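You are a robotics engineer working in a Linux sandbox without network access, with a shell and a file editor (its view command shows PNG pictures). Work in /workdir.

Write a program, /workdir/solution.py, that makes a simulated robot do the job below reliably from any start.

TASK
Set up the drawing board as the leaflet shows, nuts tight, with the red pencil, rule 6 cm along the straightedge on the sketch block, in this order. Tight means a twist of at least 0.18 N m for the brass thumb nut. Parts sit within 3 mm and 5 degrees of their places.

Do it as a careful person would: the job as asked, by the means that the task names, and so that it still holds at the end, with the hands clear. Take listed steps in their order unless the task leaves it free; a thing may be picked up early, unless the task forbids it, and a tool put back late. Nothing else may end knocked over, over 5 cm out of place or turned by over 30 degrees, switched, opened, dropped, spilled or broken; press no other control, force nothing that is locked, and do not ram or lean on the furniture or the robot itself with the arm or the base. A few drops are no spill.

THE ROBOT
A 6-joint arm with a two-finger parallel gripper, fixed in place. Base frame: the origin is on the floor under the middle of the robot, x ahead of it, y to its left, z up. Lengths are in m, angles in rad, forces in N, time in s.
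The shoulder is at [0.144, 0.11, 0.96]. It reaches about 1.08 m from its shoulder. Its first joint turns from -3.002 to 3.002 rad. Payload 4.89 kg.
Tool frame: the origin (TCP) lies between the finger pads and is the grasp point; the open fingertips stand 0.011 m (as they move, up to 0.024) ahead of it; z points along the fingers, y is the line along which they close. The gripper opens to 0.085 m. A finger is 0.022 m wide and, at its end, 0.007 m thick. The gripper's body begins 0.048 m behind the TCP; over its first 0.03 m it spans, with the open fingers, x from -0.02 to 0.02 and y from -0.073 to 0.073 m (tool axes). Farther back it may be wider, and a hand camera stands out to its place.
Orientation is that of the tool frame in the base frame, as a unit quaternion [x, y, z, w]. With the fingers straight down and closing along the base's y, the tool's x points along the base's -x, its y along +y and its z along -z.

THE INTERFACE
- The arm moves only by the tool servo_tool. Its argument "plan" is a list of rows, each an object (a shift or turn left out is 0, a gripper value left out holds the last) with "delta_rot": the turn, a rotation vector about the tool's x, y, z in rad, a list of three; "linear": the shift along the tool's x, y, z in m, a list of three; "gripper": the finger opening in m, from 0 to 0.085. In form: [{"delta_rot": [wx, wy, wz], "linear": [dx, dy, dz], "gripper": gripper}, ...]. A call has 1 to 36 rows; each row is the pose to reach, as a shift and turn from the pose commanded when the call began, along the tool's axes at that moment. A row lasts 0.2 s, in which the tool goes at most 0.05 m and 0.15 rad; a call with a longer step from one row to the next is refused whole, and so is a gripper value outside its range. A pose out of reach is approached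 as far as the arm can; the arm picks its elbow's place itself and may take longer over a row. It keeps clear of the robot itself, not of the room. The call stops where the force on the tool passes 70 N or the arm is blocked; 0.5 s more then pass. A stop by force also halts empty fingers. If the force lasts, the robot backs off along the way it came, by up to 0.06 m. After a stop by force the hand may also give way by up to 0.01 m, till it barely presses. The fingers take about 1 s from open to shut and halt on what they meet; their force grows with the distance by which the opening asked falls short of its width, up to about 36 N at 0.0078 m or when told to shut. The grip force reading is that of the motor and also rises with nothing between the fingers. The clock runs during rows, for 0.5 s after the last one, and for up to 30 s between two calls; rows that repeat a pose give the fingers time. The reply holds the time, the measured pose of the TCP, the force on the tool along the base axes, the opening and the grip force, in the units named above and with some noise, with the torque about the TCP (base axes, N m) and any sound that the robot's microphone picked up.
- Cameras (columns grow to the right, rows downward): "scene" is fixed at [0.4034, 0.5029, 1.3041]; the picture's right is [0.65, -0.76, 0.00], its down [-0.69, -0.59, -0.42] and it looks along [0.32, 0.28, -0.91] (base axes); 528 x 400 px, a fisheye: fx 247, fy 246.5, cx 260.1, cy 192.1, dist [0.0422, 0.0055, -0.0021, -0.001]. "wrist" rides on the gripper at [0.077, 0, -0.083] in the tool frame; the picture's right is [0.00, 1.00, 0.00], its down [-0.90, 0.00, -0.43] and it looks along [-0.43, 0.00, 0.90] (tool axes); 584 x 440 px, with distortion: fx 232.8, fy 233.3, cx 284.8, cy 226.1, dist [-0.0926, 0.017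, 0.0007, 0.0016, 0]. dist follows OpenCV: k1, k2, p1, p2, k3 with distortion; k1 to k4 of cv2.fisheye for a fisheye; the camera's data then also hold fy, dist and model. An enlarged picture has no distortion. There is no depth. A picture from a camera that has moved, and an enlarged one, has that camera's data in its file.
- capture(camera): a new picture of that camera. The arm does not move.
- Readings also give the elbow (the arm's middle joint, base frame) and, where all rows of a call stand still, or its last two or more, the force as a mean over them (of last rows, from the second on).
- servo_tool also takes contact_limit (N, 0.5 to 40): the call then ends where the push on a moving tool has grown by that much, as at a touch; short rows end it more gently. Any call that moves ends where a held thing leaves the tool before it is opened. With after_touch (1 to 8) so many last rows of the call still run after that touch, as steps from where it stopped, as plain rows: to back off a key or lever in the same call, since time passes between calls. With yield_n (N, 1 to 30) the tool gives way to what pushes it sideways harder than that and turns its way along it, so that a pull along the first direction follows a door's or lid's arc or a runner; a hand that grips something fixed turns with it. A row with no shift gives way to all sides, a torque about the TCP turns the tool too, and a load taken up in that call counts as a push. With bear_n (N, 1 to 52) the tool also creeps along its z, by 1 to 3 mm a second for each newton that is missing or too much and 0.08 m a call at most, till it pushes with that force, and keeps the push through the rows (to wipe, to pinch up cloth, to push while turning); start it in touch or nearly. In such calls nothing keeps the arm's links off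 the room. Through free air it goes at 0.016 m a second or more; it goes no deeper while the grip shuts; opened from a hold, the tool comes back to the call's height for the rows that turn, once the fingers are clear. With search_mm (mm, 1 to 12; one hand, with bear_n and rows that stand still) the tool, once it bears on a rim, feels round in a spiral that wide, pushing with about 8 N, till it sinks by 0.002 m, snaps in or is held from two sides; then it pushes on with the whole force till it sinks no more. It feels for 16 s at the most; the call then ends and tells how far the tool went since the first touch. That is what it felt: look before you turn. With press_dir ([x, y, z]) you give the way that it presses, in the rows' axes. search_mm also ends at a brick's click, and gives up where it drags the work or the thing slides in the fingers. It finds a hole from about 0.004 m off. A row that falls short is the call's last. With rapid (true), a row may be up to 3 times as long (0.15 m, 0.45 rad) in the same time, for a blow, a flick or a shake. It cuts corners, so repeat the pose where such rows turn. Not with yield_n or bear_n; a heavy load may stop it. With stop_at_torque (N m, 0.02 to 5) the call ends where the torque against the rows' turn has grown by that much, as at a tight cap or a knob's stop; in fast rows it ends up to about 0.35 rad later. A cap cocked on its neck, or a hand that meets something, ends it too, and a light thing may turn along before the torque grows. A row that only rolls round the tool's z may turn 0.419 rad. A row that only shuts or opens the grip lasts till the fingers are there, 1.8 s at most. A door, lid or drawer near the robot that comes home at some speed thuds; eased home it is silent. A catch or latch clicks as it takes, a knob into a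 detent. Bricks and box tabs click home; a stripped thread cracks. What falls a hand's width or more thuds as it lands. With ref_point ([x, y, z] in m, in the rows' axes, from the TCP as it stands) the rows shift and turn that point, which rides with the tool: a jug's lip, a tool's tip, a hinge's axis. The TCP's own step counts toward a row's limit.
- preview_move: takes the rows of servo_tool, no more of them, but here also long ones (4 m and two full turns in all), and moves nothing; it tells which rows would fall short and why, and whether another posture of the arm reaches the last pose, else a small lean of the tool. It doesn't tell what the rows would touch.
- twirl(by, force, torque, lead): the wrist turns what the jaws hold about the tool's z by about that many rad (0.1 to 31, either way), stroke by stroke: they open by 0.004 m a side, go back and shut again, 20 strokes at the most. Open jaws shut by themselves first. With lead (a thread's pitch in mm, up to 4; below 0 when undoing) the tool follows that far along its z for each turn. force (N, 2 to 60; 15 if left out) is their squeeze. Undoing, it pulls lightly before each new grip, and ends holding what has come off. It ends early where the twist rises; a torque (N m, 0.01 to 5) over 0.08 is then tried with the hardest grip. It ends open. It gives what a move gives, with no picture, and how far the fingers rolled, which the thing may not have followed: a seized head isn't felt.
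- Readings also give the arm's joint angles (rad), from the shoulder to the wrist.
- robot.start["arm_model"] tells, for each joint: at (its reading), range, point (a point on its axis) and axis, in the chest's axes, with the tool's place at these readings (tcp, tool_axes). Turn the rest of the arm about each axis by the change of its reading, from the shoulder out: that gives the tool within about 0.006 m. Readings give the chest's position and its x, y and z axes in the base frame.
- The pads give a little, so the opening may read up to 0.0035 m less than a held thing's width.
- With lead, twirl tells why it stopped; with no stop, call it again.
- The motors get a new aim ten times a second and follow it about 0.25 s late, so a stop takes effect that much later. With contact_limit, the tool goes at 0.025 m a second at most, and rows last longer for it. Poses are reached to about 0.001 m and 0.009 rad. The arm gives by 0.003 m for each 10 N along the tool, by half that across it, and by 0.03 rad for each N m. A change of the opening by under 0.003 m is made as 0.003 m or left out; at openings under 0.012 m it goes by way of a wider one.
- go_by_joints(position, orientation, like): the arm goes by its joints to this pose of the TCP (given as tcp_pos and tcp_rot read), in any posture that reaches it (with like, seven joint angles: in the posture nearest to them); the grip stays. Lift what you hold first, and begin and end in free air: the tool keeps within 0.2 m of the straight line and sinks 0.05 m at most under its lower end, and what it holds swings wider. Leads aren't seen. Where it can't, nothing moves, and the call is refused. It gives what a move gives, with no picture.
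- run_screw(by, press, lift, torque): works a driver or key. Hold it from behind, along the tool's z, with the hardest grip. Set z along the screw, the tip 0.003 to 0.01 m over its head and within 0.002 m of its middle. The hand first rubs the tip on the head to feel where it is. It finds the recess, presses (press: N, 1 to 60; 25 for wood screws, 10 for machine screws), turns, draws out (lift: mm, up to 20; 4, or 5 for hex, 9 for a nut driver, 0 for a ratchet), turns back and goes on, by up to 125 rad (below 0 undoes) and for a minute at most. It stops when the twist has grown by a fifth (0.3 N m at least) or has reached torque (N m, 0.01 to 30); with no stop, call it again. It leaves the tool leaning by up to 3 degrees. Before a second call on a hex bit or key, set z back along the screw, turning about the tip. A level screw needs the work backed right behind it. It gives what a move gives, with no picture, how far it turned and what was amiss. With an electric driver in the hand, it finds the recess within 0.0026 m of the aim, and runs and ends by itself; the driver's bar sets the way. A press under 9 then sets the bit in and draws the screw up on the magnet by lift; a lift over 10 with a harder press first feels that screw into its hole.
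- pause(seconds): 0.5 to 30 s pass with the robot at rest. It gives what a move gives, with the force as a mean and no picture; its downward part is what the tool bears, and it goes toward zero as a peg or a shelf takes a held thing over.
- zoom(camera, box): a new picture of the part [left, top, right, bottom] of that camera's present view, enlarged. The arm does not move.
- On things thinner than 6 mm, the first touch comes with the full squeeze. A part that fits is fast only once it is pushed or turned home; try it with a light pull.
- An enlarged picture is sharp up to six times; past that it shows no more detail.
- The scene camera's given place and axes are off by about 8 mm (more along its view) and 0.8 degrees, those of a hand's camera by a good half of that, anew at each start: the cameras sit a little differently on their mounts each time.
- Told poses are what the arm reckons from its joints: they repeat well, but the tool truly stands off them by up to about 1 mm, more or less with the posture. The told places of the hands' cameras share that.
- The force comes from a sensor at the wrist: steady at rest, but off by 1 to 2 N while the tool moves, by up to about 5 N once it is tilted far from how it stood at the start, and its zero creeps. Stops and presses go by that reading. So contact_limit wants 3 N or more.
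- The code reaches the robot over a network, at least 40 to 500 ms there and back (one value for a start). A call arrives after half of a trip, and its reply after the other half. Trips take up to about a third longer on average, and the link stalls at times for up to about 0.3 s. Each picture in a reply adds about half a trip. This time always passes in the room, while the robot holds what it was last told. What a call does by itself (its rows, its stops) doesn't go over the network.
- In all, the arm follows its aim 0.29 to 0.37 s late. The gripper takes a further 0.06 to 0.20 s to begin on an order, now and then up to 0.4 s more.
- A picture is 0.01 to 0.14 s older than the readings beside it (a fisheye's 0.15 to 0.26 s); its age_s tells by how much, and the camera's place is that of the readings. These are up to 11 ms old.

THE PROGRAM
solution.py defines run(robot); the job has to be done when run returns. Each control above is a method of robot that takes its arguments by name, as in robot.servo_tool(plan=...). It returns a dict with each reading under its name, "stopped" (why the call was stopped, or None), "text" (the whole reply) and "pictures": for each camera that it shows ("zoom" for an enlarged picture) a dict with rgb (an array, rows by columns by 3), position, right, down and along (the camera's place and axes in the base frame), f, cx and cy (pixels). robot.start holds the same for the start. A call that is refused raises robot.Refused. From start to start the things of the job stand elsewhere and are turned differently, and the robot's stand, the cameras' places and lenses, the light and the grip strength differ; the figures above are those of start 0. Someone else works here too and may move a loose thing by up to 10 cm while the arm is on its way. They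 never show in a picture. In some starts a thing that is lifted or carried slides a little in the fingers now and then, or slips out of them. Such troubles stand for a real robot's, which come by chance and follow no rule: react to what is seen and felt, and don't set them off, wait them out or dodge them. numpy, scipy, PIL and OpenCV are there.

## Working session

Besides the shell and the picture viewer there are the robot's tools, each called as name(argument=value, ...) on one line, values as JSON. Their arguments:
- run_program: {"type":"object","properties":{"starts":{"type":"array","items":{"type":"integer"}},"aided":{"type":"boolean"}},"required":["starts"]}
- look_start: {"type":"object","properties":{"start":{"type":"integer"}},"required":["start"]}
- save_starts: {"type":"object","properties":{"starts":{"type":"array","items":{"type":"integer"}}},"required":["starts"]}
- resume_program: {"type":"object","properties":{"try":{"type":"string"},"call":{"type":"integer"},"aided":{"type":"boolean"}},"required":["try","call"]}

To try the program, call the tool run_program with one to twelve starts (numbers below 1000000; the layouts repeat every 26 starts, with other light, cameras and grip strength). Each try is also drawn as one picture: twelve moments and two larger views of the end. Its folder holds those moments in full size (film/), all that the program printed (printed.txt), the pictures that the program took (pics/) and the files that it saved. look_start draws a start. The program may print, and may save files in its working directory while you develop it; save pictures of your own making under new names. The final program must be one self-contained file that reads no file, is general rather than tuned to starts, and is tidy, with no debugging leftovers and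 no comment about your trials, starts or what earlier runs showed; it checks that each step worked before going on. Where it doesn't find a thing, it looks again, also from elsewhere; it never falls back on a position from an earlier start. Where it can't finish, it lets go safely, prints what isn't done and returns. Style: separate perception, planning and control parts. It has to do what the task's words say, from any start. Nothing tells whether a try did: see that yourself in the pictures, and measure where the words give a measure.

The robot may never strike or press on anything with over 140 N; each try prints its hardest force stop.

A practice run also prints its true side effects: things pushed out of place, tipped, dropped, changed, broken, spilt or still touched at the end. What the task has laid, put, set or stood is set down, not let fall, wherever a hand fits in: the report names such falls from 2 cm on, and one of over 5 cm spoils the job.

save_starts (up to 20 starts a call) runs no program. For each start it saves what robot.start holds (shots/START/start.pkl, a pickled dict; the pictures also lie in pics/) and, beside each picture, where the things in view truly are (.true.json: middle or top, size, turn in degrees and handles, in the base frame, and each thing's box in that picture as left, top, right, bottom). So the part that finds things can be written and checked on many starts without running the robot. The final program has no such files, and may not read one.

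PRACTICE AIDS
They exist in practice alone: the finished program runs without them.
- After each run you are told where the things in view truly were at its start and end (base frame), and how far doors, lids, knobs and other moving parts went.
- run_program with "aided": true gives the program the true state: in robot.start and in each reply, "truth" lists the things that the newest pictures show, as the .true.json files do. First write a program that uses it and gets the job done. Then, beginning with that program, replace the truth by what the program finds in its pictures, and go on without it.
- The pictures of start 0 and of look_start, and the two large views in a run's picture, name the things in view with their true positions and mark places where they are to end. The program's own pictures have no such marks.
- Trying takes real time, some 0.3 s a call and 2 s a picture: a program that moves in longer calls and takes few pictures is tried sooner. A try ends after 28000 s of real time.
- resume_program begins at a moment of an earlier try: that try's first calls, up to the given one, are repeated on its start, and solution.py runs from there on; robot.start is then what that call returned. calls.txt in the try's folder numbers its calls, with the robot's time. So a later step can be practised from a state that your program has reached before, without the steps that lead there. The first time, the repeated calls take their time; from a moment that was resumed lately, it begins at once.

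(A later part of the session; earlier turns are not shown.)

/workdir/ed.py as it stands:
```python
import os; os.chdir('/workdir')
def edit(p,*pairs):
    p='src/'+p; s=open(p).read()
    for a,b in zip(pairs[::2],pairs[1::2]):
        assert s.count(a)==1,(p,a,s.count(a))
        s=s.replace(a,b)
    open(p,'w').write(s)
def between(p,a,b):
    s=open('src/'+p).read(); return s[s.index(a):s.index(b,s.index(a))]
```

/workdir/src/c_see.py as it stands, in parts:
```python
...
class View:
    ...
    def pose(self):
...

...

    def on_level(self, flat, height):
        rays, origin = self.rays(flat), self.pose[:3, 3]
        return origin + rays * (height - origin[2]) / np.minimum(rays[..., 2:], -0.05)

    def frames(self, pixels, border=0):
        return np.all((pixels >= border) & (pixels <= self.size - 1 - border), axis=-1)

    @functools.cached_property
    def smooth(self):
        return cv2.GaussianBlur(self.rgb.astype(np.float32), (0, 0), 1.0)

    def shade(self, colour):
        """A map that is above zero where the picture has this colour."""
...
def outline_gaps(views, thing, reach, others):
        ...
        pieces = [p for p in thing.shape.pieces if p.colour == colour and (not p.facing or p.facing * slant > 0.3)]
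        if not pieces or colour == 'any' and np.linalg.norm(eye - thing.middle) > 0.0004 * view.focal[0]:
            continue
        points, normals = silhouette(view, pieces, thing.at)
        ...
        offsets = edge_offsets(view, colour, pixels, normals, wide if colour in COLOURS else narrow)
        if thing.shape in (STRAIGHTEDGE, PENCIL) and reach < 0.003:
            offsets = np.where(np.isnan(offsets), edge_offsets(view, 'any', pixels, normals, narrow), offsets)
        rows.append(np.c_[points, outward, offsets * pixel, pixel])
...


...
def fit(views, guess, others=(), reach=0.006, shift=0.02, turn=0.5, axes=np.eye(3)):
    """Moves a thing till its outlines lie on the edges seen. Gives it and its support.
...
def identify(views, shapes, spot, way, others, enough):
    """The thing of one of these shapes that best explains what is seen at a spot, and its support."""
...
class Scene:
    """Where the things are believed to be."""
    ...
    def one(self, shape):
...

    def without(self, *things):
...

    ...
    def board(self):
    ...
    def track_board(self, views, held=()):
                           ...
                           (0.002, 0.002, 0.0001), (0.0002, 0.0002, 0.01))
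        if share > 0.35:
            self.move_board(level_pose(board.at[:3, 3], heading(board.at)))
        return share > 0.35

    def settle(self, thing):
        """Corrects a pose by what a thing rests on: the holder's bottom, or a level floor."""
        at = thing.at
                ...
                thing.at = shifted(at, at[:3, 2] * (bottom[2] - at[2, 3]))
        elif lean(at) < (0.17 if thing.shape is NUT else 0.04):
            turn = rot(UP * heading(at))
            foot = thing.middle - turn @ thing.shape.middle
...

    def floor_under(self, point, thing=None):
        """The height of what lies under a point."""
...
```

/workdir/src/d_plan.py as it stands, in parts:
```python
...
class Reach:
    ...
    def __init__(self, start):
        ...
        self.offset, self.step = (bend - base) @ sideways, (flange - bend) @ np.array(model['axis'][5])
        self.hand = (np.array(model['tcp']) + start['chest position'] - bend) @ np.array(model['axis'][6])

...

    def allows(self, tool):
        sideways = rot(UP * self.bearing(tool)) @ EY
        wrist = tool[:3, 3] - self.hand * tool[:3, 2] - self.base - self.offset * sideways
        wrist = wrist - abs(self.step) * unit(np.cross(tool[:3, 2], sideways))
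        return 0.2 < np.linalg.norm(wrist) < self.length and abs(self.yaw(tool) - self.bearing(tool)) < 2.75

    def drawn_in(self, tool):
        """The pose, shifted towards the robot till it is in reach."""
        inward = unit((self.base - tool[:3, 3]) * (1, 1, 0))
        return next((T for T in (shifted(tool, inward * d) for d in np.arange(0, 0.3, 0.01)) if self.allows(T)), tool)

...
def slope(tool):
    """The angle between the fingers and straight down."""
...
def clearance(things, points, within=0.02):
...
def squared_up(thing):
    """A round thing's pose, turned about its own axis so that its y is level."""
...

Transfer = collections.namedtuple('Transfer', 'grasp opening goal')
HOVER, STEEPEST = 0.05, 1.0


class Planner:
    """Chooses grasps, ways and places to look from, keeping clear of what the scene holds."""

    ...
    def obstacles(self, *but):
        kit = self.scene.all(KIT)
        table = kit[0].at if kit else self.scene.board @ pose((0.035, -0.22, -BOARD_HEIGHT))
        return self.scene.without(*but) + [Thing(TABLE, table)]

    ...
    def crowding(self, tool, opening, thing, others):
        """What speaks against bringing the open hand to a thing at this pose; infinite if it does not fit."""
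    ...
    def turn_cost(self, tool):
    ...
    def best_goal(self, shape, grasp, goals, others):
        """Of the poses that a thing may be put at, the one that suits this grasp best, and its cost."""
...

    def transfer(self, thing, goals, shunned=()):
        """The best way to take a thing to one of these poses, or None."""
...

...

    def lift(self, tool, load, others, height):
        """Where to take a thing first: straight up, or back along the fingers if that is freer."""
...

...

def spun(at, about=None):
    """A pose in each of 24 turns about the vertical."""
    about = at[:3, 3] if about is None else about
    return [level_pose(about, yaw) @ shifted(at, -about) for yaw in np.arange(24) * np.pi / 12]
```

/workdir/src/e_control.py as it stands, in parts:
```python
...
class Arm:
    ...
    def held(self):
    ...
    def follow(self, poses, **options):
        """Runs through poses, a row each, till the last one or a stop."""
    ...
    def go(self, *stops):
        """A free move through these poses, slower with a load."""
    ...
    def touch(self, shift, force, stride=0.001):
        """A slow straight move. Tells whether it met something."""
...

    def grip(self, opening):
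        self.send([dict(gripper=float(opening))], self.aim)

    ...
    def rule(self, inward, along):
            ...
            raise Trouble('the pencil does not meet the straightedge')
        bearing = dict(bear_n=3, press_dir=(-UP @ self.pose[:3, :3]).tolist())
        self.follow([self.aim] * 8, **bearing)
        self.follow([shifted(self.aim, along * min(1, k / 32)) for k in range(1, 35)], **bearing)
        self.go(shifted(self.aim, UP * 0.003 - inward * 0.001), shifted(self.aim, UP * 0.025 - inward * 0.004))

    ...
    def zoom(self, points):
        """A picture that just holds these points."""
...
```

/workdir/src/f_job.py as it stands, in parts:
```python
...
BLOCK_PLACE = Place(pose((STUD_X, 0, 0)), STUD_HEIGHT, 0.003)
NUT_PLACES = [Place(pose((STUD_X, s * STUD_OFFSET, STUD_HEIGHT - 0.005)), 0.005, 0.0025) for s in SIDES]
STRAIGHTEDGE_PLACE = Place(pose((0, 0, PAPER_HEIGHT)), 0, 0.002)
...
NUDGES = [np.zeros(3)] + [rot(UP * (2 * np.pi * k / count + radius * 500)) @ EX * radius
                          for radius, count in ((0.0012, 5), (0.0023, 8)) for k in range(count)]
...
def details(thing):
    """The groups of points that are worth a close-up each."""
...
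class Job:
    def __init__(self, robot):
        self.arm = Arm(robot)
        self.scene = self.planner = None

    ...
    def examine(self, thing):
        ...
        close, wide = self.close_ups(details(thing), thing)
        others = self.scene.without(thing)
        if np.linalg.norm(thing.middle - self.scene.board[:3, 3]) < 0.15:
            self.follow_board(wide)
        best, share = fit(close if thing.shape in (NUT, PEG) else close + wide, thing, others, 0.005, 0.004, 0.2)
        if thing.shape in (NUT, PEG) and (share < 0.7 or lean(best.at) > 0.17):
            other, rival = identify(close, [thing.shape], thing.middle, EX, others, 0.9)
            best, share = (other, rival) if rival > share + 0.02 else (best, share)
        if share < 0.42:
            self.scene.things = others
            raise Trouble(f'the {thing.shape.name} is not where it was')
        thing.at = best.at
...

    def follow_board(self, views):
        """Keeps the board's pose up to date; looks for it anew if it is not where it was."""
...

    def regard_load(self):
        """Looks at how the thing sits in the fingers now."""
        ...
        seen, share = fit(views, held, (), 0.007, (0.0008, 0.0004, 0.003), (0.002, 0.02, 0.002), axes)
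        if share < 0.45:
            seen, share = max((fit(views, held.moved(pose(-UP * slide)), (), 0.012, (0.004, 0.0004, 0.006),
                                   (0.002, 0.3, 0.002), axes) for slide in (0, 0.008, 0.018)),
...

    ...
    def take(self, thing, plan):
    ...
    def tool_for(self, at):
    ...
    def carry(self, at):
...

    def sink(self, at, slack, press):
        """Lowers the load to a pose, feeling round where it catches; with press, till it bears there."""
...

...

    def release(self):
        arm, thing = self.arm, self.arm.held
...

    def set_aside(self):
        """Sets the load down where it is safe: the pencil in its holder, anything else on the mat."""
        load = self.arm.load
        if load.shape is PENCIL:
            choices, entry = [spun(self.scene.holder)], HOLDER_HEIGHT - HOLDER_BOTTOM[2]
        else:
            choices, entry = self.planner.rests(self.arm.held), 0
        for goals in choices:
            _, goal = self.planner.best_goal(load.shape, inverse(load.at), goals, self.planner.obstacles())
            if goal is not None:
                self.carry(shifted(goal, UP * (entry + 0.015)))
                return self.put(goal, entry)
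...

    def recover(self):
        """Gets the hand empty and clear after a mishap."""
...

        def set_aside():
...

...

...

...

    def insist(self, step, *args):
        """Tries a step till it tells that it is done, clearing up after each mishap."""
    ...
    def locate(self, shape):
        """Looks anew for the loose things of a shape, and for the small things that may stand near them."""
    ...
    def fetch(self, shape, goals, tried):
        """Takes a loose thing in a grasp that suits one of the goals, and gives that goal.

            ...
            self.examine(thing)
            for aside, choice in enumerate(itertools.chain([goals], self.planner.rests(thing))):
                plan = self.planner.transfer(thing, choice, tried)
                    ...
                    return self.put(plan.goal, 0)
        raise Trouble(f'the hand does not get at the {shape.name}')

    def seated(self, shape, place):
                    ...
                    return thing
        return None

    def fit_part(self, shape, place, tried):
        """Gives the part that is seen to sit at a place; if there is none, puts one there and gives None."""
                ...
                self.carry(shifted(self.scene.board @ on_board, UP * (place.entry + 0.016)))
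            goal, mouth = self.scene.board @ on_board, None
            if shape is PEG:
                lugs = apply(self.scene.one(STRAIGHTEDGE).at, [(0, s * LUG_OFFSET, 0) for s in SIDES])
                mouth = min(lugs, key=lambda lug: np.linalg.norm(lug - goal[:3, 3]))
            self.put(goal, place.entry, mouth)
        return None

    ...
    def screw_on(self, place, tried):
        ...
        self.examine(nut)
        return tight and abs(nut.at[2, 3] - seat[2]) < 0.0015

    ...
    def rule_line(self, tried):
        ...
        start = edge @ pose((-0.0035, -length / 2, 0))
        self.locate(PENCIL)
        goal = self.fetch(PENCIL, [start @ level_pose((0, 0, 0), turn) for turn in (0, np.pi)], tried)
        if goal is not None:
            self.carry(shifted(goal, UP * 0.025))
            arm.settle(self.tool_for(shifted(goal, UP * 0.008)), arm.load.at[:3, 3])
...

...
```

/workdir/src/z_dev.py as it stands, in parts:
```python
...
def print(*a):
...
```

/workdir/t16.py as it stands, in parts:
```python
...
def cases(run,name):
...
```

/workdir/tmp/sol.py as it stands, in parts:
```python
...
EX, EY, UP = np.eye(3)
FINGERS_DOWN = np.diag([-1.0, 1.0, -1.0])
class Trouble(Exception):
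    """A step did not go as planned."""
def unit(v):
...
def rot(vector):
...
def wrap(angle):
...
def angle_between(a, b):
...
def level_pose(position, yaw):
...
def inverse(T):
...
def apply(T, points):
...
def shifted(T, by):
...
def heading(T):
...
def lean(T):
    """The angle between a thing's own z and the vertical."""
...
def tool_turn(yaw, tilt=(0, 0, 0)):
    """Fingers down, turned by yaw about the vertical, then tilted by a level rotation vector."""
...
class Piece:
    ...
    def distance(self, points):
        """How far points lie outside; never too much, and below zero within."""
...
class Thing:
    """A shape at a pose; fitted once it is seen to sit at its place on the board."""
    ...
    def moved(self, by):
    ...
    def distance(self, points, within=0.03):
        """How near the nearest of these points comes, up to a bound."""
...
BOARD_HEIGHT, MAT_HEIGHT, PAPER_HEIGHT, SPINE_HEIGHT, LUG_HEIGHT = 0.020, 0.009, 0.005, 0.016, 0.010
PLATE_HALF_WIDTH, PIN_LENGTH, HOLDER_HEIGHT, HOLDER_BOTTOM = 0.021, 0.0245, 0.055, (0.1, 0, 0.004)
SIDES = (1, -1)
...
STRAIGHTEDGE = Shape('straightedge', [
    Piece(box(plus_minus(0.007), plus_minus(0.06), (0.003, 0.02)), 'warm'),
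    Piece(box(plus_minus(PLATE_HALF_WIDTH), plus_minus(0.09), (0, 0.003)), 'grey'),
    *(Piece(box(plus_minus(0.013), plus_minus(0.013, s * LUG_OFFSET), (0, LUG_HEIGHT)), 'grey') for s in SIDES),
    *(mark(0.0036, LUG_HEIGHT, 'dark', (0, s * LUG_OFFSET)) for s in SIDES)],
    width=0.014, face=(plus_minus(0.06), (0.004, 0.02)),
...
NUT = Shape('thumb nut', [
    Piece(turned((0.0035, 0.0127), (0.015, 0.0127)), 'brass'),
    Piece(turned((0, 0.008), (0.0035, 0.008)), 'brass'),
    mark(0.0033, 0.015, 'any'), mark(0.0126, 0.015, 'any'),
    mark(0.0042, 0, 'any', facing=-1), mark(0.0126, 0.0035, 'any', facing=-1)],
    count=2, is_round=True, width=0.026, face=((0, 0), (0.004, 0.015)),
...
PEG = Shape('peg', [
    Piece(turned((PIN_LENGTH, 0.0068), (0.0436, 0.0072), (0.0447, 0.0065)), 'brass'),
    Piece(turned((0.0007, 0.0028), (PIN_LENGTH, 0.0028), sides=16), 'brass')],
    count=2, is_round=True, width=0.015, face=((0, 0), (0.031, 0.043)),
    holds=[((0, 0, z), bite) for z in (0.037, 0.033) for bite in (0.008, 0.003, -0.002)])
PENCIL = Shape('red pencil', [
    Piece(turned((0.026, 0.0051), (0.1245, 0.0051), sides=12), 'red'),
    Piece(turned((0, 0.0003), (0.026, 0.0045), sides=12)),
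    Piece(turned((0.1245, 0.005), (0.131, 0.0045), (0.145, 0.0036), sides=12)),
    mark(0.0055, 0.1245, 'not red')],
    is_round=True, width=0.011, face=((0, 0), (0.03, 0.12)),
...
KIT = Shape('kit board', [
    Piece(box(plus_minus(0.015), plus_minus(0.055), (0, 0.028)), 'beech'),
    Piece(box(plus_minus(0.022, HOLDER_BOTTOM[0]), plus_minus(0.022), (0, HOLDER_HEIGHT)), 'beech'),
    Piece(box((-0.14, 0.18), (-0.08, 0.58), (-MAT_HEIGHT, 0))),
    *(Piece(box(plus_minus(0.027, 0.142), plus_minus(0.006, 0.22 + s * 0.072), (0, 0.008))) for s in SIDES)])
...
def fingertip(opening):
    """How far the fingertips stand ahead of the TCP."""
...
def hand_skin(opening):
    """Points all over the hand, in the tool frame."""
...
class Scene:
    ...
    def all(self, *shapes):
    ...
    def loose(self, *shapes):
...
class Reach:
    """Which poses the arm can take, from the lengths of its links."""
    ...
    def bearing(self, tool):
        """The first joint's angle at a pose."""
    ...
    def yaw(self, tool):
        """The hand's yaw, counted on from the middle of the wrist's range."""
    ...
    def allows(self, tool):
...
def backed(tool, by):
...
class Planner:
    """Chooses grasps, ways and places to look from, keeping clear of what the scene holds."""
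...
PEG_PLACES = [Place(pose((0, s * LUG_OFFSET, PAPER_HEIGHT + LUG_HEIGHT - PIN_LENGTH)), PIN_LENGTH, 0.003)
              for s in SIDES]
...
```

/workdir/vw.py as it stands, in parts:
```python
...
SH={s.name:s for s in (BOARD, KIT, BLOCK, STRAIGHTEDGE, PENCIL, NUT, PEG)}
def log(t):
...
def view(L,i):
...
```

```bash
cd /workdir && python3 - <<'EOF'
from ed import *
# ---- perception
edit('c_see.py',
"""        if not pieces or colour == 'any' and np.linalg.norm(eye - thing.middle) > 0.0004 * view.focal[0]:
""","""        sharp = np.linalg.norm(eye - thing.middle) < 0.0004 * view.focal[0]
        if not pieces or colour == 'any' and not sharp:
""",
"""        if thing.shape in (STRAIGHTEDGE, PENCIL) and reach < 0.003:
""","""        if reach < 0.003 and (thing.shape in (STRAIGHTEDGE, PENCIL) or sharp and thing.shape.is_round):
""",
"""        elif lean(at) < (0.17 if thing.shape is NUT else 0.04):
""","""        elif lean(at) < {NUT: 0.17, STRAIGHTEDGE: 0.065}.get(thing.shape, 0.04):
""",
"""    def settle(self, thing):
""","""    def measure(self, thing, close, wide):
        \"\"\"Brings a thing's pose up to date from close-ups; drops it if they do not show it.\"\"\"
        others, small = self.without(thing), thing.shape in (NUT, PEG)

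        def refit(guess):
            return fit(close if small else close + wide, guess, others, 0.005, 0.004, 0.2)

        def merit(result):
            lowest = min(result[0].corners, key=lambda corner: corner[2])
            return result[1] - 30 * max(0, self.floor_under(lowest + 0.005 * UP, thing) - lowest[2] - 0.001)

        best, share = refit(thing)
        if small and (share < 0.7 or lean(best.at) > 0.17):
            other, rival = identify(close, [thing.shape], thing.middle, EX, others, 0.9)
            best, share = (other, rival) if rival > share + 0.02 else (best, share)
        if thing.shape is NUT:
            overturned = Thing(NUT, best.at @ pose(NUT.middle, rot(EX * np.pi)) @ pose(-NUT.middle))
            best, share = max((best, share), refit(overturned), key=merit)
        if share < 0.42:
            self.things = others
            raise Trouble(f'the {thing.shape.name} is not where it was')
        thing.at = best.at
        self.settle(thing)
        return share

    def settle(self, thing):
""")
edit('f_job.py', between('f_job.py',"        others = self.scene.without(thing)\n        if np.linalg.norm(thing.middle - self.scene.board","    def follow_board"),
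"""        if np.linalg.norm(thing.middle - self.scene.board[:3, 3]) < 0.15:
            self.follow_board(wide)
        return self.scene.measure(thing, close, wide)

""",
between('f_job.py',"        if share < 0.45:\n            seen, share = max(","        if share > 0.35:\n            self.arm.load"),
"""        if share < 0.5:
            other, rival = max((fit(views, held.moved(pose(-UP * slide)), (), 0.012, (0.004, 0.0004, 0.006),
                                    (0.002, 0.3, 0.002), axes) for slide in (0, 0.008, 0.018)),
                               key=lambda result: result[1])
            seen, share = (other, rival) if rival > share + 0.12 else (seen, share)
""")
# ---- planning
edit('d_plan.py', between('d_plan.py',"@functools.cache\ndef grasps","Transfer = "),
'''def spun(at):
    """A pose in each of 24 turns about its own z."""
    return [at @ level_pose((0, 0, 0), yaw) for yaw in np.arange(24) * np.pi / 12]


@functools.cache
def grasps(shape):
    """Poses of the tool in a thing's frame, and what speaks against each."""
    tip, found = fingertip(shape.width), []
    pitches, asides = np.arange(-90, 91, 10), [0]
    if shape in (NUT, PEG):
        pitches, asides = np.arange(-180, 180, 7.5), [0, 0.004, -0.004, 0.008, -0.008]
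    for pitch, aside, (rank, (point, bite)) in itertools.product(np.radians(pitches), asides, enumerate(shape.holds)):
        turn = rot(UP * (0 if shape.is_round else np.pi / 2)) @ FINGERS_DOWN @ rot(EY * pitch)
        tool = pose(point + turn @ (aside, 0, bite - tip), turn)
        x, _, z = apply(inverse(tool), shape.face).T
        under_pads = np.sum((np.abs(x) < 0.0105) & (z > -0.013) & (z < tip - 0.0005))
        found.append((tool, under_pads, 0.8 * abs(pitch) + 0.04 * rank + 8 * abs(point[1]) + 40 * abs(aside)))
    most = max(under_pads for tool, under_pads, _ in found if slope(tool) < 0.01)
    spins = spun(np.eye(4))[::1 if shape.is_round else 12]
    tools, costs = zip(*((spin @ tool, cost + max(0, 1 - under_pads / most))
                         for tool, under_pads, cost in found if under_pads > 0.3 * most for spin in spins))
    return np.array(tools), np.array(costs)


''',
"""Transfer = collections.namedtuple('Transfer', 'grasp opening goal')
HOVER, STEEPEST = 0.05, 1.0
""","""Transfer = collections.namedtuple('Transfer', 'grasp opening goal')
HOVER, STEEPEST = 0.05, 1.0
KIT_FROM_BOARD = pose((0.035, -0.22, -BOARD_HEIGHT))
RESTING_SPOTS = [(x, y, 0) for x in (-0.04, -0.07, 0) for y in (0.46, 0.49, 0.43, 0.04, -0.02)]
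LYING = [rot(UP * yaw) @ rot(EY * np.pi / 2) for yaw in np.arange(8) * np.pi / 4]
""",
"self.scene.board @ pose((0.035, -0.22, -BOARD_HEIGHT))","self.scene.board @ KIT_FROM_BOARD",
between('d_plan.py',"    def transfer(","    def lift("),
'''    def transfer(self, thing, choices, shunned=()):
        """The best way to take a thing to a pose of the first choice that can be had, or None."""
        at, shape, others = squared_up(thing), thing.shape, self.obstacles(thing)
        tools, costs = grasps(shape)

        @functools.cache
        def taking(k):
            tool = at @ tools[k]
            cost, opening = min((self.crowding(tool, opening, thing, others), opening)
                                for opening in (shape.width + 0.014, shape.width + 0.008))
            return cost + self.turn_cost(tool) + sum(np.linalg.norm(tool - old) < 0.5 for old in shunned), opening

        for goals in choices:
            slopes = np.arccos(np.clip(-np.array([at, *goals])[:, 2, :3] @ tools[:, :3, 2].T, -1, 1))
            first, last = slopes[0], slopes[1:].min(0)
            bounds = np.where(np.maximum(first, last) < STEEPEST, costs + 0.5 * (first + last), np.inf)
            best, least = None, np.inf
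            for k in np.argsort(bounds, kind='stable'):
                if bounds[k] >= least - 0.05:
                    break
                cost, opening = taking(k)
                if costs[k] + cost + 0.5 * last[k] < least:
                    putting, goal = self.best_goal(shape, tools[k], goals, others)
                    if costs[k] + cost + putting < least:
                        best, least = Transfer(tools[k], opening, goal), costs[k] + cost + putting
            if best:
                return best
        return None

    def rests(self, thing):
        """Where a thing may be set down for the time being, the handiest first; each a choice of like poses."""
        shape, kit, others = thing.shape, self.scene.one(KIT).at, self.obstacles(thing)
        if shape is PENCIL:
            yield spun(self.scene.holder)
        turns = LYING if shape.is_round else [rot(UP * heading(thing.at))]
        for turn in [np.eye(3), *turns, rot(EX * np.pi)] if shape is NUT else turns:
            corners = shape.corners @ turn.T
            foot = np.r_[(corners.min(0) + corners.max(0))[:2] / 2, corners[:, 2].min()]
            poses = (pose(spot - foot, turn) for spot in apply(kit, RESTING_SPOTS))
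            free = (at for at in poses if clearance(others, Thing(shape, shifted(at, 0.02 * UP)).skin) > 0.012)
            for at in itertools.islice(free, 2):
                yield spun(at) if shape.is_round else [at]

    def stages(self, thing, goals):
        """Where to take a thing next: to its goal, else to a rest from which it gets there, else to any rest."""
        yield goals
        yield from (rest for rest in self.rests(thing) if self.transfer(Thing(thing.shape, rest[0]), [goals]))
        yield from self.rests(thing)

''',
'''

def spun(at, about=None):
    """A pose in each of 24 turns about the vertical."""
    about = at[:3, 3] if about is None else about
    return [level_pose(about, yaw) @ shifted(at, -about) for yaw in np.arange(24) * np.pi / 12]
''','')
# ---- control
edit('e_control.py',"""    def grip(self, opening):
""",'''    def bear(self, poses, force, **options):
        """Runs through poses with a steady push downward."""
        self.follow(poses, bear_n=force, press_dir=(-UP @ self.pose[:3, :3]).tolist(), **options)

    def feel_for_hole(self):
        """Bears on a rim and feels round till the load sinks in."""
        self.bear([self.aim] * 10, 6, search_mm=3)

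    def grip(self, opening):
''',
between('e_control.py',"        bearing = dict(","        self.go(shifted(self.aim, UP * 0.003 - inward"),
"""        self.bear([self.aim] * 8, 3)
        self.bear([shifted(self.aim, along * min(1, k / 32)) for k in range(1, 35)], 3)
""")
# ---- job
edit('f_job.py',
"0.005, 0.0025) for s in SIDES]","0.005, 0.006) for s in SIDES]",
"self.scene = self.planner = None","self.scene = self.planner = self.source = None",
"        self.scene.things = others\n        rise =","        self.scene.things, self.source = others, thing.at\n        rise =",
between('f_job.py',"    def sink(","    def release("),
'''    def sink(self, at, slack, press=True, search=False):
        """Lowers the load to a pose, feeling round where it catches; with press, till it bears there."""
        arm = self.arm

        def above():
            return arm.held.at[2, 3] - at[2, 3]

        for k, nudge in enumerate(NUDGES):
            arm.settle(self.tool_for(shifted(at, nudge + UP * above())), arm.load.at[:3, 3])
            met = arm.touch(-UP * (above() + (0.006 if press else 0)), 4)
            if met and above() > slack and search and k % 6 == 0:
                arm.feel_for_hole()
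            if met and above() > slack:
                self.regard_load()
            if above() < slack and (met or not press):
                return
            arm.go(shifted(arm.aim, UP * 0.0035))
        raise Trouble(f'the {arm.load.shape.name} does not go home')

    def put(self, goal, entry, mouth=None):
        """Sets the load down at a pose; entry is how deep it goes into what guides it, mouth where it enters."""
        first = goal if mouth is None else pose(np.r_[mouth[:2], goal[2, 3]], goal[:3, :3])
        self.arm.go(self.tool_for(shifted(first, UP * (entry + 0.006))))
        if mouth is not None:
            self.sink(shifted(first, UP * (entry - 0.007)), 0.002, press=False)
        self.sink(goal, 0.002 if entry < 0.01 else 0.004, search=entry > 0.003 and self.arm.load.shape in (NUT, PEG))
        self.release()

    def park(self, goal):
        """Carries the load to a rest and sets it down there."""
        entry = max(0, self.scene.floor_under(goal[:3, 3] + UP * HOLDER_HEIGHT) - goal[2, 3])
        self.carry(shifted(goal, UP * (entry + 0.015)))
        self.put(goal, entry)

''',
between('f_job.py',"    def set_aside(self):\n        \"\"\"Sets","    def recover("),
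'''    def set_aside(self):
        """Sets the load down where it is safe: at a rest, or else where it came from."""
        load = self.arm.load
        for goals in itertools.chain(self.planner.rests(self.arm.held), [[self.source]]):
            _, goal = self.planner.best_goal(load.shape, inverse(load.at), goals, self.planner.obstacles())
            if goal is not None:
                return self.park(goal)
        raise Trouble(f'there is no room for the {load.shape.name}')

''',
between('f_job.py',"            for aside, choice in enumerate(","        raise Trouble(f'the hand does not get at"),
'''            plan = self.planner.transfer(thing, self.planner.stages(thing, goals), tried)
            if plan:
                tried.append(squared_up(thing) @ plan.grasp)
                self.take(thing, plan)
                return plan.goal if any(plan.goal is goal for goal in goals) else self.park(plan.goal)
''',
between('f_job.py',"            goal, mouth = self.scene.board @ on_board, None","        return None\n\n    # ---- The steps"),
'''            goal, mouth = self.scene.board @ on_board, None
            if shape is PEG:
                mouth, off = self.sight_lug(goal)
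                goal = shifted(goal, off)
            self.put(goal, place.entry, mouth)
''',
"    def fit_part(",
'''    def sight_lug(self, goal):
        """Looks past the held peg at the lug over a goal. Gives its middle, and how far it is from where it was thought."""
        ruler = self.scene.one(STRAIGHTEDGE)
        lug = min(details(ruler), key=lambda corners: np.linalg.norm(corners.mean(0) - goal[:3, 3]))
        seen, share = fit([self.arm.zoom(lug)], ruler, [self.arm.held], 0.003, (0.002, 0.002, 0.0001), 0.0002)
        off = (seen.middle - ruler.middle) * (1, 1, 0) * (share > 0.5)
        return lug.mean(0) + off, off

    def fit_part(''',
"return tight and abs(nut.at[2, 3] - seat[2]) < 0.0015","return tight and nut.at[2, 3] - seat[2] < 0.002 and lean(nut.at) < 0.1",
between('f_job.py',"        self.locate(PENCIL)\n        goal = self.fetch(PENCIL, [start","        if goal is not None:\n            self.carry(shifted(goal, UP * 0.025))"),
'''        self.locate(PENCIL)
        self.insist(self.return_pencil, [])
        goal = self.fetch(PENCIL, [start @ level_pose((0, 0, 0), turn) for turn in (0, np.pi)], tried)
''')
EOF
python3 -c "import off" && cat > t19.py <<'EOF'
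from t16 import *
for run in sys.argv[1:]:
  for name in ('thumb nut','peg'):
    for tr,i,l,close,th,others in cases(run,name):
        sc=Scene(others[0].at); sc.things=others+[th]; B=others[0].at
        try: s=sc.measure(th,close,[])
        except Trouble as t: s=0
        r=inverse(B)@th.at
        print(tr[9:],name[-3:],i,' '.join(l.split('[')[2].split()[:8]),l.split()[-1],'|',(r[:3,3]*1000).round(1),f'l{np.degrees(lean(th.at)):.0f} s{s:.2f}')
EOF
python3 t19.py 015_start1 | cut -c1-130
```

```text
1 nut 45 71.8 -160. -20. ] lean 0.0 yaw 2.5 s0.78 | [  71.8 -160.   -20. ] l0 s0.83
1 nut 54 105. 54.9 21.6] lean 0.0 yaw -29.7 s0.75 s0.75 | [105.   55.2  21.6] l0 s0.86
1 nut 60 104.8 55. 15.8] lean 0.0 yaw -31.5 s0.65 s0.65 | [104.6  55.6  15.5] l0 s0.78
1 nut 70 101. -275.7 -20. ] lean 0.0 yaw -4.5 s0.80 | [ 101.  -275.8  -20. ] l0 s0.84
1 nut 79 104.8 -55.8 21.7] lean 0.0 yaw -29.5 s0.76 s0.76 | [104.9 -54.6  21.6] l0 s0.89
1 nut 85 104.7 -55.7 15.8] lean 0.0 yaw -30.2 s0.68 s0.68 | [104.7 -55.6  15.7] l0 s0.86
10 nut 45 191.7 -151.3 -20.8] lean 0.0 yaw 1.3 s0.79 s0.79 | [ 191.7 -151.3  -20.8] l0 s0.83
10 nut 54 104.9 54.8 22. ] lean 0.0 yaw 42.2 s0.68 | [104.6  54.7  22. ] l0 s0.85
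10 nut 60 104.8 54.8 16. ] lean 0.0 yaw 43.1 s0.62 | [105.   54.8  16. ] l0 s0.82
10 nut 70 120.3 -315. -29. ] lean 0.0 yaw 1.4 s0.70 | [ 120.2 -315.   -29. ] l0 s0.74
10 nut 83 104.9 -55.1 21.8] lean 0.0 yaw -92.9 s0.72 s0.72 | [104.3 -56.   21.7] l0 s0.87
10 nut 89 104.7 -55.1 16. ] lean 0.0 yaw -95.2 s0.64 | [105.  -55.   15.8] l0 s0.86
11 nut 45 -12.1 -249.2 -20. ] lean 0.0 yaw 1.0 s0.93 | [ -12.1 -249.2  -20. ] l0 s0.95
11 nut 54 105. 54.8 21.7] lean 0.0 yaw 31.8 s0.81 s0.81 | [105.1  55.2  21.7] l0 s0.91
11 nut 60 104.9 54.8 16.1] lean 0.0 yaw 32.6 s0.74 s0.74 | [104.9  54.7  16. ] l0 s0.93
11 nut 70 -99.5 -215.3 -20. ] lean 0.0 yaw -2.7 s0.89 | [ -99.5 -215.3  -20. ] l0 s0.91
11 nut 79 104.9 -55.3 22.2] lean 0.0 yaw 12.2 s0.82 s0.82 | [104.6 -55.6  22.1] l0 s0.90
11 nut 85 104.9 -55.1 15.8] lean 0.0 yaw 11.8 s0.78 s0.78 | [105.1 -55.   15.8] l0 s0.92
12 nut 45 95.8 -184.4 -20. ] lean 0.0 yaw 4.3 s0.65 | [  96.  -184.3  -20. ] l0 s0.69
12 nut 54 104.9 54.6 22.2] lean 0.0 yaw 60.0 s0.61 s0.61 | [105.2  54.7  22.1] l0 s0.73
12 nut 60 105.6 54.9 16.1] lean 0.0 yaw 59.1 s0.57 s0.57 | [105.5  55.   16.1] l0 s0.73
12 nut 70 -109.7 -202.5 -24.6] lean 38.4 yaw -5.2 s0.53 s0.53 | [-109.5 -203.1  -24.8] l37 s0.64
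12 nut 89 57. -53.7 1. ] lean 0.0 yaw -4.0 s0.50 | [ 57.4 -53.9  19.4] l178 s0.66
12 nut 98 105.5 -54.9 29.9] lean 178.7 yaw 11.9 s0.64 s0.64 | [105.5 -53.7  30.2] l178 s0.67
12 nut 108 105.4 -55.1 30.2] lean 178.4 yaw 12.8 s0.64 s0.64 | [105.  -55.1  30.4] l178 s0.66
12 nut 114 105.3 -55.1 30.1] lean 178.7 yaw 12.9 s0.66 s0.66 | [104.8 -55.2  30.3] l178 s0.68
12 nut 120 105.2 -55.3 30.2] lean 178.8 yaw 14.2 s0.69 s0.69 | [105.  -55.2  30.4] l179 s0.72
1 peg 129 9.2 -309.5 -29. ] lean 0.0 yaw -1.5 s0.79 | [   9.2 -309.6  -29. ] l0 s0.84
1 peg 200 -3.5 239.7 -20. ] lean 0.0 yaw 45.8 s0.79 | [ -3.5 239.7 -20. ] l0 s0.88
1 peg 232 -0.3 104.8 -10.3] lean 3.7 yaw -16.5 s0.63 s0.63 | [  0.5 102.7 -10.4] l0 s0.73
1 peg 251 198.7 -279.4 -20. ] lean 0.0 yaw 3.6 s0.80 | [ 198.7 -279.4  -20. ] l0 s0.87
1 peg 275 200.5 -280.6 -15.3] lean 86.3 yaw 61.0 s0.79 s0.79 | [ 200.6 -280.6  -15.3] l86 s0.86
1 peg 294 200.2 -281. -14.9] lean 86.4 yaw 61.5 s0.81 s0.81 | [ 200.3 -281.1  -14.9] l87 s0.87
1 peg 313 200.2 -281.3 -15.3] lean 86.3 yaw 62.2 s0.80 s0.80 | [ 200.2 -281.3  -15.3] l86 s0.86
1 peg 332 200. -281. -15.1] lean 86.4 yaw 62.8 s0.82 s0.82 | [ 200.1 -281.   -15.1] l86 s0.86
1 peg 351 200.1 -281. -15.2] lean 86.6 yaw 63.6 s0.81 s0.81 | [ 200.3 -281.   -15.2] l87 s0.87
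10 peg 133 83.9 -252.2 -20.8] lean 0.0 yaw -1.5 s0.72 s0.72 | [  83.9 -252.2  -20.8] l0 s0.78
10 peg 151 1.7 101.6 -10.3] lean 3.2 yaw 31.2 s0.61 s0.61 | [ -0.1 103.4 -10.3] l0 s0.76
10 peg 170 -75.7 -312.3 -29. ] lean 0.0 yaw -0.4 s0.66 | [ -75.6 -312.2  -29. ] l0 s0.75
10 peg 188 0.2 -102.7 -10.1] lean 0.0 yaw 13.7 s0.67 s0.67 | [  -0.4 -103.   -10. ] l0 s0.80
11 peg 129 195.4 -244.4 -20. ] lean 0.0 yaw 1.1 s0.91 | [ 195.4 -244.4  -20. ] l0 s0.95
11 peg 147 0.2 103. -10.2] lean 0.0 yaw -15.3 s0.74 s0.74 | [  0.3 102.6 -10.2] l0 s0.86
11 peg 166 205.4 -284.3 -20. ] lean 0.0 yaw -0.3 s0.89 | [ 205.4 -284.3  -20. ] l0 s0.92
11 peg 184 0. -103.4 -9.9] lean 0.0 yaw 15.6 s0.79 s0.79 | [   0.6 -103.9   -9.9] l0 s0.90
```

```bash
cd /workdir && python3 t11.py 015_start1 peg 270:276 272:276 274:276 && python3 - <<'EOF'
from ed import *
edit('d_plan.py',between('d_plan.py',"        turns = LYING if shape.is_round","            corners = shape.corners @ turn.T"),
"""        turns = {NUT: [np.eye(3), *LYING, rot(EX * np.pi)], PEG: [np.eye(3), *LYING], PENCIL: LYING}
        for turn in turns.get(shape, [rot(UP * heading(thing.at))]):
""")
EOF
```

```text
(no output)
```

View /workdir/tmp/v.png

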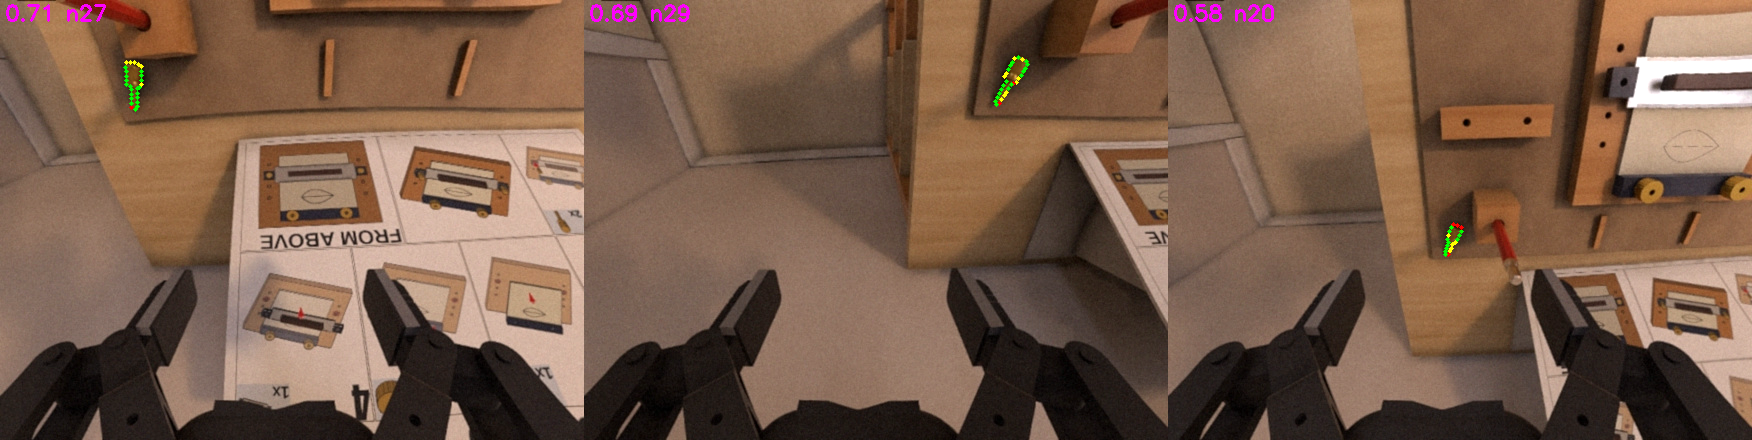

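```bash
cd /workdir && python3 vw.py 015_start1 raw 271 273 275 && cat > t20.py <<'EOF'
from vw import *
def setup(tr,call):
    L=log(tr); d=[d for c,n,d in L['states'] if c==call][-1]
    reach=Reach({'arm_model':L['arm_model'],'chest position':L['chest']}); sc=Scene(d['things'][0][1]); sc.things=[Thing(SH[n],a) for n,a,_ in d['things']]
    for t,(_,_,f) in zip(sc.things,d['things']): t.fitted=f
    return sc,Planner(reach,sc)
def solve(sc,pl,th,goals,n=4):
    out=[]
    for _ in range(n):
        t0=time.time(); p=pl.transfer(th,pl.stages(th,goals))
        if not p: out.append(f'NONE {time.time()-t0:.0f}s'); break
        fin=any(p.goal is g for g in goals); tip=fingertip(th.shape.width)
        x,_,z=apply(inverse(p.grasp),th.shape.face).T; under=np.sum((np.abs(x)<0.0105)&(z>-0.013)&(z<tip-0.0005))
        out.append(f"{np.degrees(slope(squared_up(th)@p.grasp)):.0f}>{np.degrees(slope(p.goal@p.grasp)):.0f} u{under} {'GOAL' if fin else 'rest l%.0f'%np.degrees(lean(p.goal))} {time.time()-t0:.0f}s")
        if fin: break
        th.at=p.goal
    return ' | '.join(out)
if __name__=='__main__':
    sc,pl=setup('015_start1',695)
    for t in sc.things: print(t.shape.name,t.fitted,(inverse(sc.board)@t.at)[:3,3],np.degrees(lean(t.at)))
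    peg=sc.loose(PEG)[0]
    print(solve(sc,pl,peg,spun(sc.board@PEG_PLACES[1].at)))
EOF
python3 t20.py
```

```text
drawing board False [0. 0. 0.] 0.0
kit board False [ 0.0343 -0.2214 -0.0198] 0.0014353108186319762
sketch block True [ 0.1045  0.0001 -0.    ] 0.0
thumb nut True [0.1048 0.055  0.0158] 0.0
thumb nut True [ 0.1047 -0.0557  0.0158] 0.0
straightedge True [ 0.0003 -0.0005  0.005 ] 0.0
peg True [-0.0003  0.1048 -0.0103] 3.727701571024616
red pencil False [ 0.1337 -0.2199 -0.017 ] 1.883900676848849
peg False [ 0.2005 -0.2806 -0.0153] 86.26356354245772
NONE 96s
```

View /workdir/tmp/v.png

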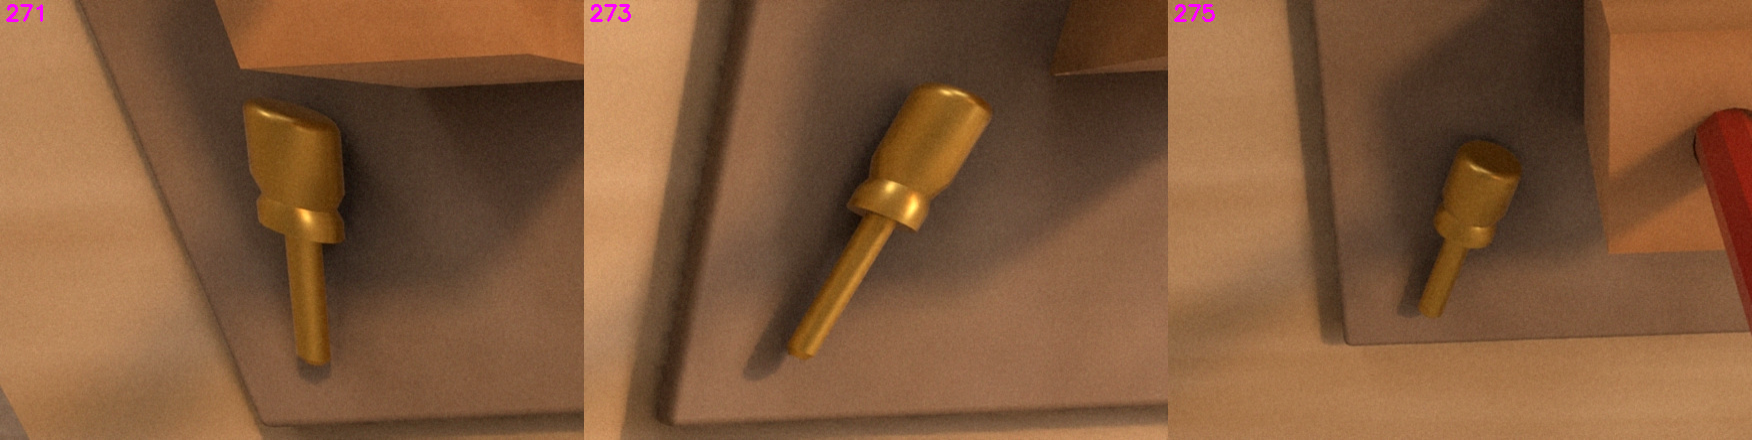

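```bash
cd /workdir && cat > t21.py <<'EOF'
from t20 import *
import collections
sc,pl=setup('015_start1',695); peg=sc.loose(PEG)[0]; at=squared_up(peg); others=pl.obstacles(peg)
print(inverse(sc.one(KIT).at)@at, apply(inverse(sc.one(KIT).at),peg.middle))
tools,costs=grasps(PEG); print(len(tools)); C=collections.Counter(); t0=time.time()
for k in range(len(tools)):
    T=at@tools[k]
    if slope(T)>1 or abs(T[2,1])>0.1: continue
    pitch=round(np.degrees(angle_between(-tools[k][:3,2],UP)))
    if not all(pl.reach.allows(backed(T,d)) for d in (0,HOVER)): C[pitch,'reach']+=1; continue
    h=apply(T,hand_skin(0.023)); ds={t.shape.name:t.distance(h,0.002) for t in others+[peg]}; n=min(ds,key=ds.get)
    if ds[n]<0.0014: C[pitch,n]+=1; continue
    C[pitch,'ok' if np.isfinite(pl.crowding(T,0.023,peg,others)) else 'late']+=1
for k in sorted(C): print(k,C[k],end='; ')
print(time.time()-t0)
EOF
python3 t21.py
```

```text
[[-0.0609 -0.3557 -0.9326  0.1664]
 [ 0.0232 -0.9346  0.355  -0.0586]
 [-0.9979  0.      0.0652  0.0044]
 [ 0.      0.      0.      1.    ]] [ 0.1341 -0.0463  0.0067]
27000
(30, 'kit board') 16; (30, 'reach') 28; (30, 'table with the leaflet') 12; (38, 'kit board') 24; (38, 'reach') 24; (45, 'kit board') 24; (45, 'reach') 24; (52, 'kit board') 24; (52, 'reach') 24; (60, 'kit board') 23; (60, 'reach') 23; (68, 'kit board') 20; (68, 'reach') 23; (68, 'red pencil') 3; (75, 'kit board') 12; (75, 'reach') 20; (75, 'red pencil') 8; (82, 'kit board') 6; (82, 'reach') 20; (82, 'red pencil') 14; (90, 'kit board') 4; (90, 'reach') 20; (90, 'red pencil') 16; (98, 'kit board') 6; (98, 'reach') 20; (98, 'red pencil') 14; (105, 'kit board') 7; (105, 'reach') 28; (105, 'red pencil') 5; (112, 'reach') 40; (120, 'reach') 40; (128, 'reach') 40; (135, 'reach') 40; (142, 'reach')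 40; 1.6302626132965088
```

```bash
cd /workdir && cat > t21b.py <<'EOF'
from t20 import *
L=log('015_start1'); m=L['arm_model']
for k in m: print(k, np.array(m[k]).round(3).tolist())
sc,pl=setup('015_start1',695); r=pl.reach; print(r.length,r.hand,r.base,r.offset,r.step)
peg=sc.loose(PEG)[0]; at=squared_up(peg); tools,costs=grasps(PEG); seen=set()
for k in range(len(tools)):
    T=at@tools[k]
    if slope(T)>1 or abs(T[2,1])>0.1: continue
    pitch=round(np.degrees(angle_between(-tools[k][:3,2],UP))); y=round(r.yaw(T)-r.bearing(T),1)
    if (pitch,y>2 or y<-2) in seen: continue
    seen.add((pitch,y>2 or y<-2)); print(pitch,round(r.yaw(T)-r.bearing(T),2),[r.allows(backed(T,d)) for d in (0,HOVER)],np.linalg.norm(T[:3,3]-r.hand*T[:3,2]-r.base).round(3))
EOF
python3 t21b.py
```

```text
at [0.286, -0.262, 0.0, 1.937, 1.677, 1.572, 0.285]
range [[-2.967, 2.967], [-1.658, 1.955], [0.0, 0.0], [0.035, 2.862], [-1.152, 4.765], [-2.967, 2.967], [-3.054, 3.054]]
point [[0.06, 0.0, 0.0], [0.021, 0.132, 0.0], [0.021, 0.132, 0.0], [-0.048, -0.024, 0.41], [0.326, 0.086, 0.37], [0.291, 0.208, 0.37], [0.387, 0.236, 0.27]]
axis [[0.0, 0.0, 1.0], [-0.282, 0.959, 0.0], [0.0, 0.0, 0.0], [-0.282, 0.959, 0.0], [0.282, -0.959, 0.0], [-0.959, -0.282, -0.002], [0.003, -0.0, -1.0]]Traceback (most recent call last):
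  File "/workdir/t21b.py", line 3, in <module>
    for k in m: print(k, np.array(m[k]).round(3).tolist())
                         ~~~~~~~~~~~~~~~~~~~~^^^
numpy._core._exceptions._UFuncOutputCastingError: Cannot cast ufunc 'multiply' output from dtype('float64') to dtype('bool') with casting rule 'same_kind'
```

```bash
cd /workdir && sed -i 's/^for k in m: .*//' t21b.py && python3 t21b.py
```

```text
0.8048679439551353 0.24205928000000002 [0.06 0.   0.96] 0.13404117 -0.10006211
142 3.01 [np.False_, np.False_] 1.011
135 3.01 [np.False_, np.False_] 0.989
128 3.01 [np.False_, np.False_] 0.966
120 3.0 [np.False_, np.False_] 0.94
112 3.0 [np.False_, np.False_] 0.912
105 3.0 [np.False_, np.False_] 0.882
98 2.99 [np.False_, np.False_] 0.851
90 2.98 [np.False_, np.False_] 0.82
82 2.98 [np.False_, np.False_] 0.788
75 2.97 [np.False_, np.False_] 0.756
68 2.96 [np.False_, np.False_] 0.725
60 2.95 [np.False_, np.False_] 0.696
52 2.94 [np.False_, np.False_] 0.669
45 2.94 [np.False_, np.False_] 0.644
38 2.93 [np.False_, np.False_] 0.624
30 2.92 [np.False_, np.False_] 0.608
30 -0.22 [np.True_, np.True_] 0.608
38 -0.21 [np.True_, np.True_] 0.624
45 -0.21 [np.True_, np.True_] 0.644
52 -0.2 [np.True_, np.True_] 0.669
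60 -0.19 [np.True_, np.True_] 0.696
68 -0.18 [np.True_, np.True_] 0.725
75 -0.17 [np.True_, np.True_] 0.756
82 -0.17 [np.True_, np.True_] 0.788
90 -0.16 [np.True_, np.True_] 0.82
98 -0.15 [np.True_, np.True_] 0.851
105 -0.15 [np.True_, np.True_] 0.882
112 -0.14 [np.False_, np.False_] 0.912
120 -0.14 [np.False_, np.False_] 0.94
128 -0.13 [np.False_, np.False_] 0.966
135 -0.13 [np.False_, np.False_] 0.989
142 -0.13 [np.False_, np.False_] 1.011
```

```bash
cd /workdir && python3 - <<'EOF'
from ed import *
edit('d_plan.py',between('d_plan.py',"    def allows(","    def drawn_in("),
'''    def allows(self, tool):
        """Whether the wrist is within the arm's length at a pose, and the last joint within its range."""
        bearing = self.bearing(tool)
        sideways, yaw = rot(UP * bearing) @ EY, self.yaw(tool) - bearing
        bend = unit(np.cross(tool[:3, 2], sideways))
        wrist = tool[:3, 3] - self.hand * tool[:3, 2] - self.base - self.offset * sideways - abs(self.step) * bend
        roll = yaw + wrap(np.arctan2(-bend @ tool[:3, 1], -bend @ tool[:3, 0]) - yaw)
        return 0.2 < np.linalg.norm(wrist) < self.length and max(abs(yaw), abs(roll)) < self.most_roll

''',
"        self.hand = (np.array(","        self.most_roll = model['range'][6][1] - 0.045\n        self.hand = (np.array(",
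"def transfer(self, thing, choices, shunned=()):","def transfer(self, thing, choices, shunned=(), slack=0.05):",
"if bounds[k] >= least - 0.05:","if bounds[k] >= least - slack:",
"        yield from (rest for rest in self.rests(thing) if self.transfer(Thing(thing.shape, rest[0]), [goals]))\n",
"        yield from (rest for rest in self.rests(thing) if self.transfer(Thing(thing.shape, rest[0]), [goals], slack=99))\n")
EOF
cat > t22.py <<'EOF'
from t20 import *
sc,pl=setup('015_start1',695); r=pl.reach
for yaw,tilt in ((0.5,(0,0,0)),(-2,(0,0,0)),(1,(0.5,0.5,0)),(1,(-0.5,0.5,0))):
    tool=pose((0.6,0.2,0.8),tool_turn(yaw,tilt)); b=r.bearing(tool); bend=unit(np.cross(tool[:3,2],rot(UP*b)@EY)); print(r.yaw(tool)-b,np.arctan2(-bend@tool[:3,1],-bend@tool[:3,0]))
EOF
python3 t22.py; python3 t20.py | tail -1; nproc
```

```text
0.3802214731436937 0.38022147314369387
-2.119778526856306 -2.119778526856306
1.0698529157028185 1.201455923573556
0.7410101350858453 0.6305989828863842
11>8 u13 rest l90 40s | 52>37 u8 GOAL 6s
2
```

```bash
cd /workdir && python3 -m cProfile -s tottime t20.py | sed -n 10,40p | cut -c1-140
```

```text
11>8 u13 rest l90 55s | 52>37 u8 GOAL 6s
         16041721 function calls (15998766 primitive calls) in 62.798 seconds

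   Ordered by: internal time

   ncalls  tottime  percall  cumtime  percall filename:lineno(function)
  1180649   23.021    0.000   23.021    0.000 {method 'reduce' of 'numpy.ufunc' objects}
   131360    6.033    0.000   38.142    0.000 sol.py:197(distance)
   145643    5.682    0.000    5.741    0.000 sol.py:75(apply)
    31773    1.606    0.000    5.922    0.000 sol.py:39(rotvec)
    55197    1.601    0.000    5.130    0.000 numeric.py:1556(cross)
    95319    1.490    0.000    1.536    0.000 sol.py:862(bearing)
   722308    1.431    0.000    6.420    0.000 fromnumeric.py:89(_wrapreduction_any_all)
   212799    1.311    0.000    2.283    0.000 _linalg.py:2623(norm)
    31773    1.305    0.000    2.619    0.000 numeric.py:2373(isclose)
   331390    1.222    0.000    1.886    0.000 numeric.py:1420(normalize_axis_tuple)
    58216    1.141    0.000    1.203    0.000 sol.py:35(rot)
   132811    0.960    0.000    2.038    0.000 sol.py:71(inverse)
   165695    0.905    0.000    3.190    0.000 numeric.py:1482(moveaxis)
   154612    0.882    0.000    2.628    0.000 sol.py:30(unit)
    23268    0.824    0.000   14.573    0.001 sol.py:871(allows)
   690535    0.812    0.000    6.988    0.000 fromnumeric.py:2589(all)
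   190110    0.785    0.000    1.082    0.000 _twodim_base_impl.py:176(eye)
    49715    0.506    0.000    2.918    0.000 sol.py:47(angle_between)
   158331    0.493    0.000    1.355    0.000 sol.py:59(pose)
    31773    0.405    0.000    0.713    0.000 _linalg.py:2380(det)
    49729    0.383    0.000    0.383    0.000 _methods.py:98(_clip)
    31773    0.363    0.000   13.092    0.000 sol.py:97(yaw_and_tilt)
    31773    0.336    0.000    6.689    0.000 sol.py:51(swing)
1342534/1341219    0.282    0.000    0.283    0.000 {built-in method builtins.len}
   651513    0.254    0.000    0.254    0.000 {built-in method builtins.isinstance}
```

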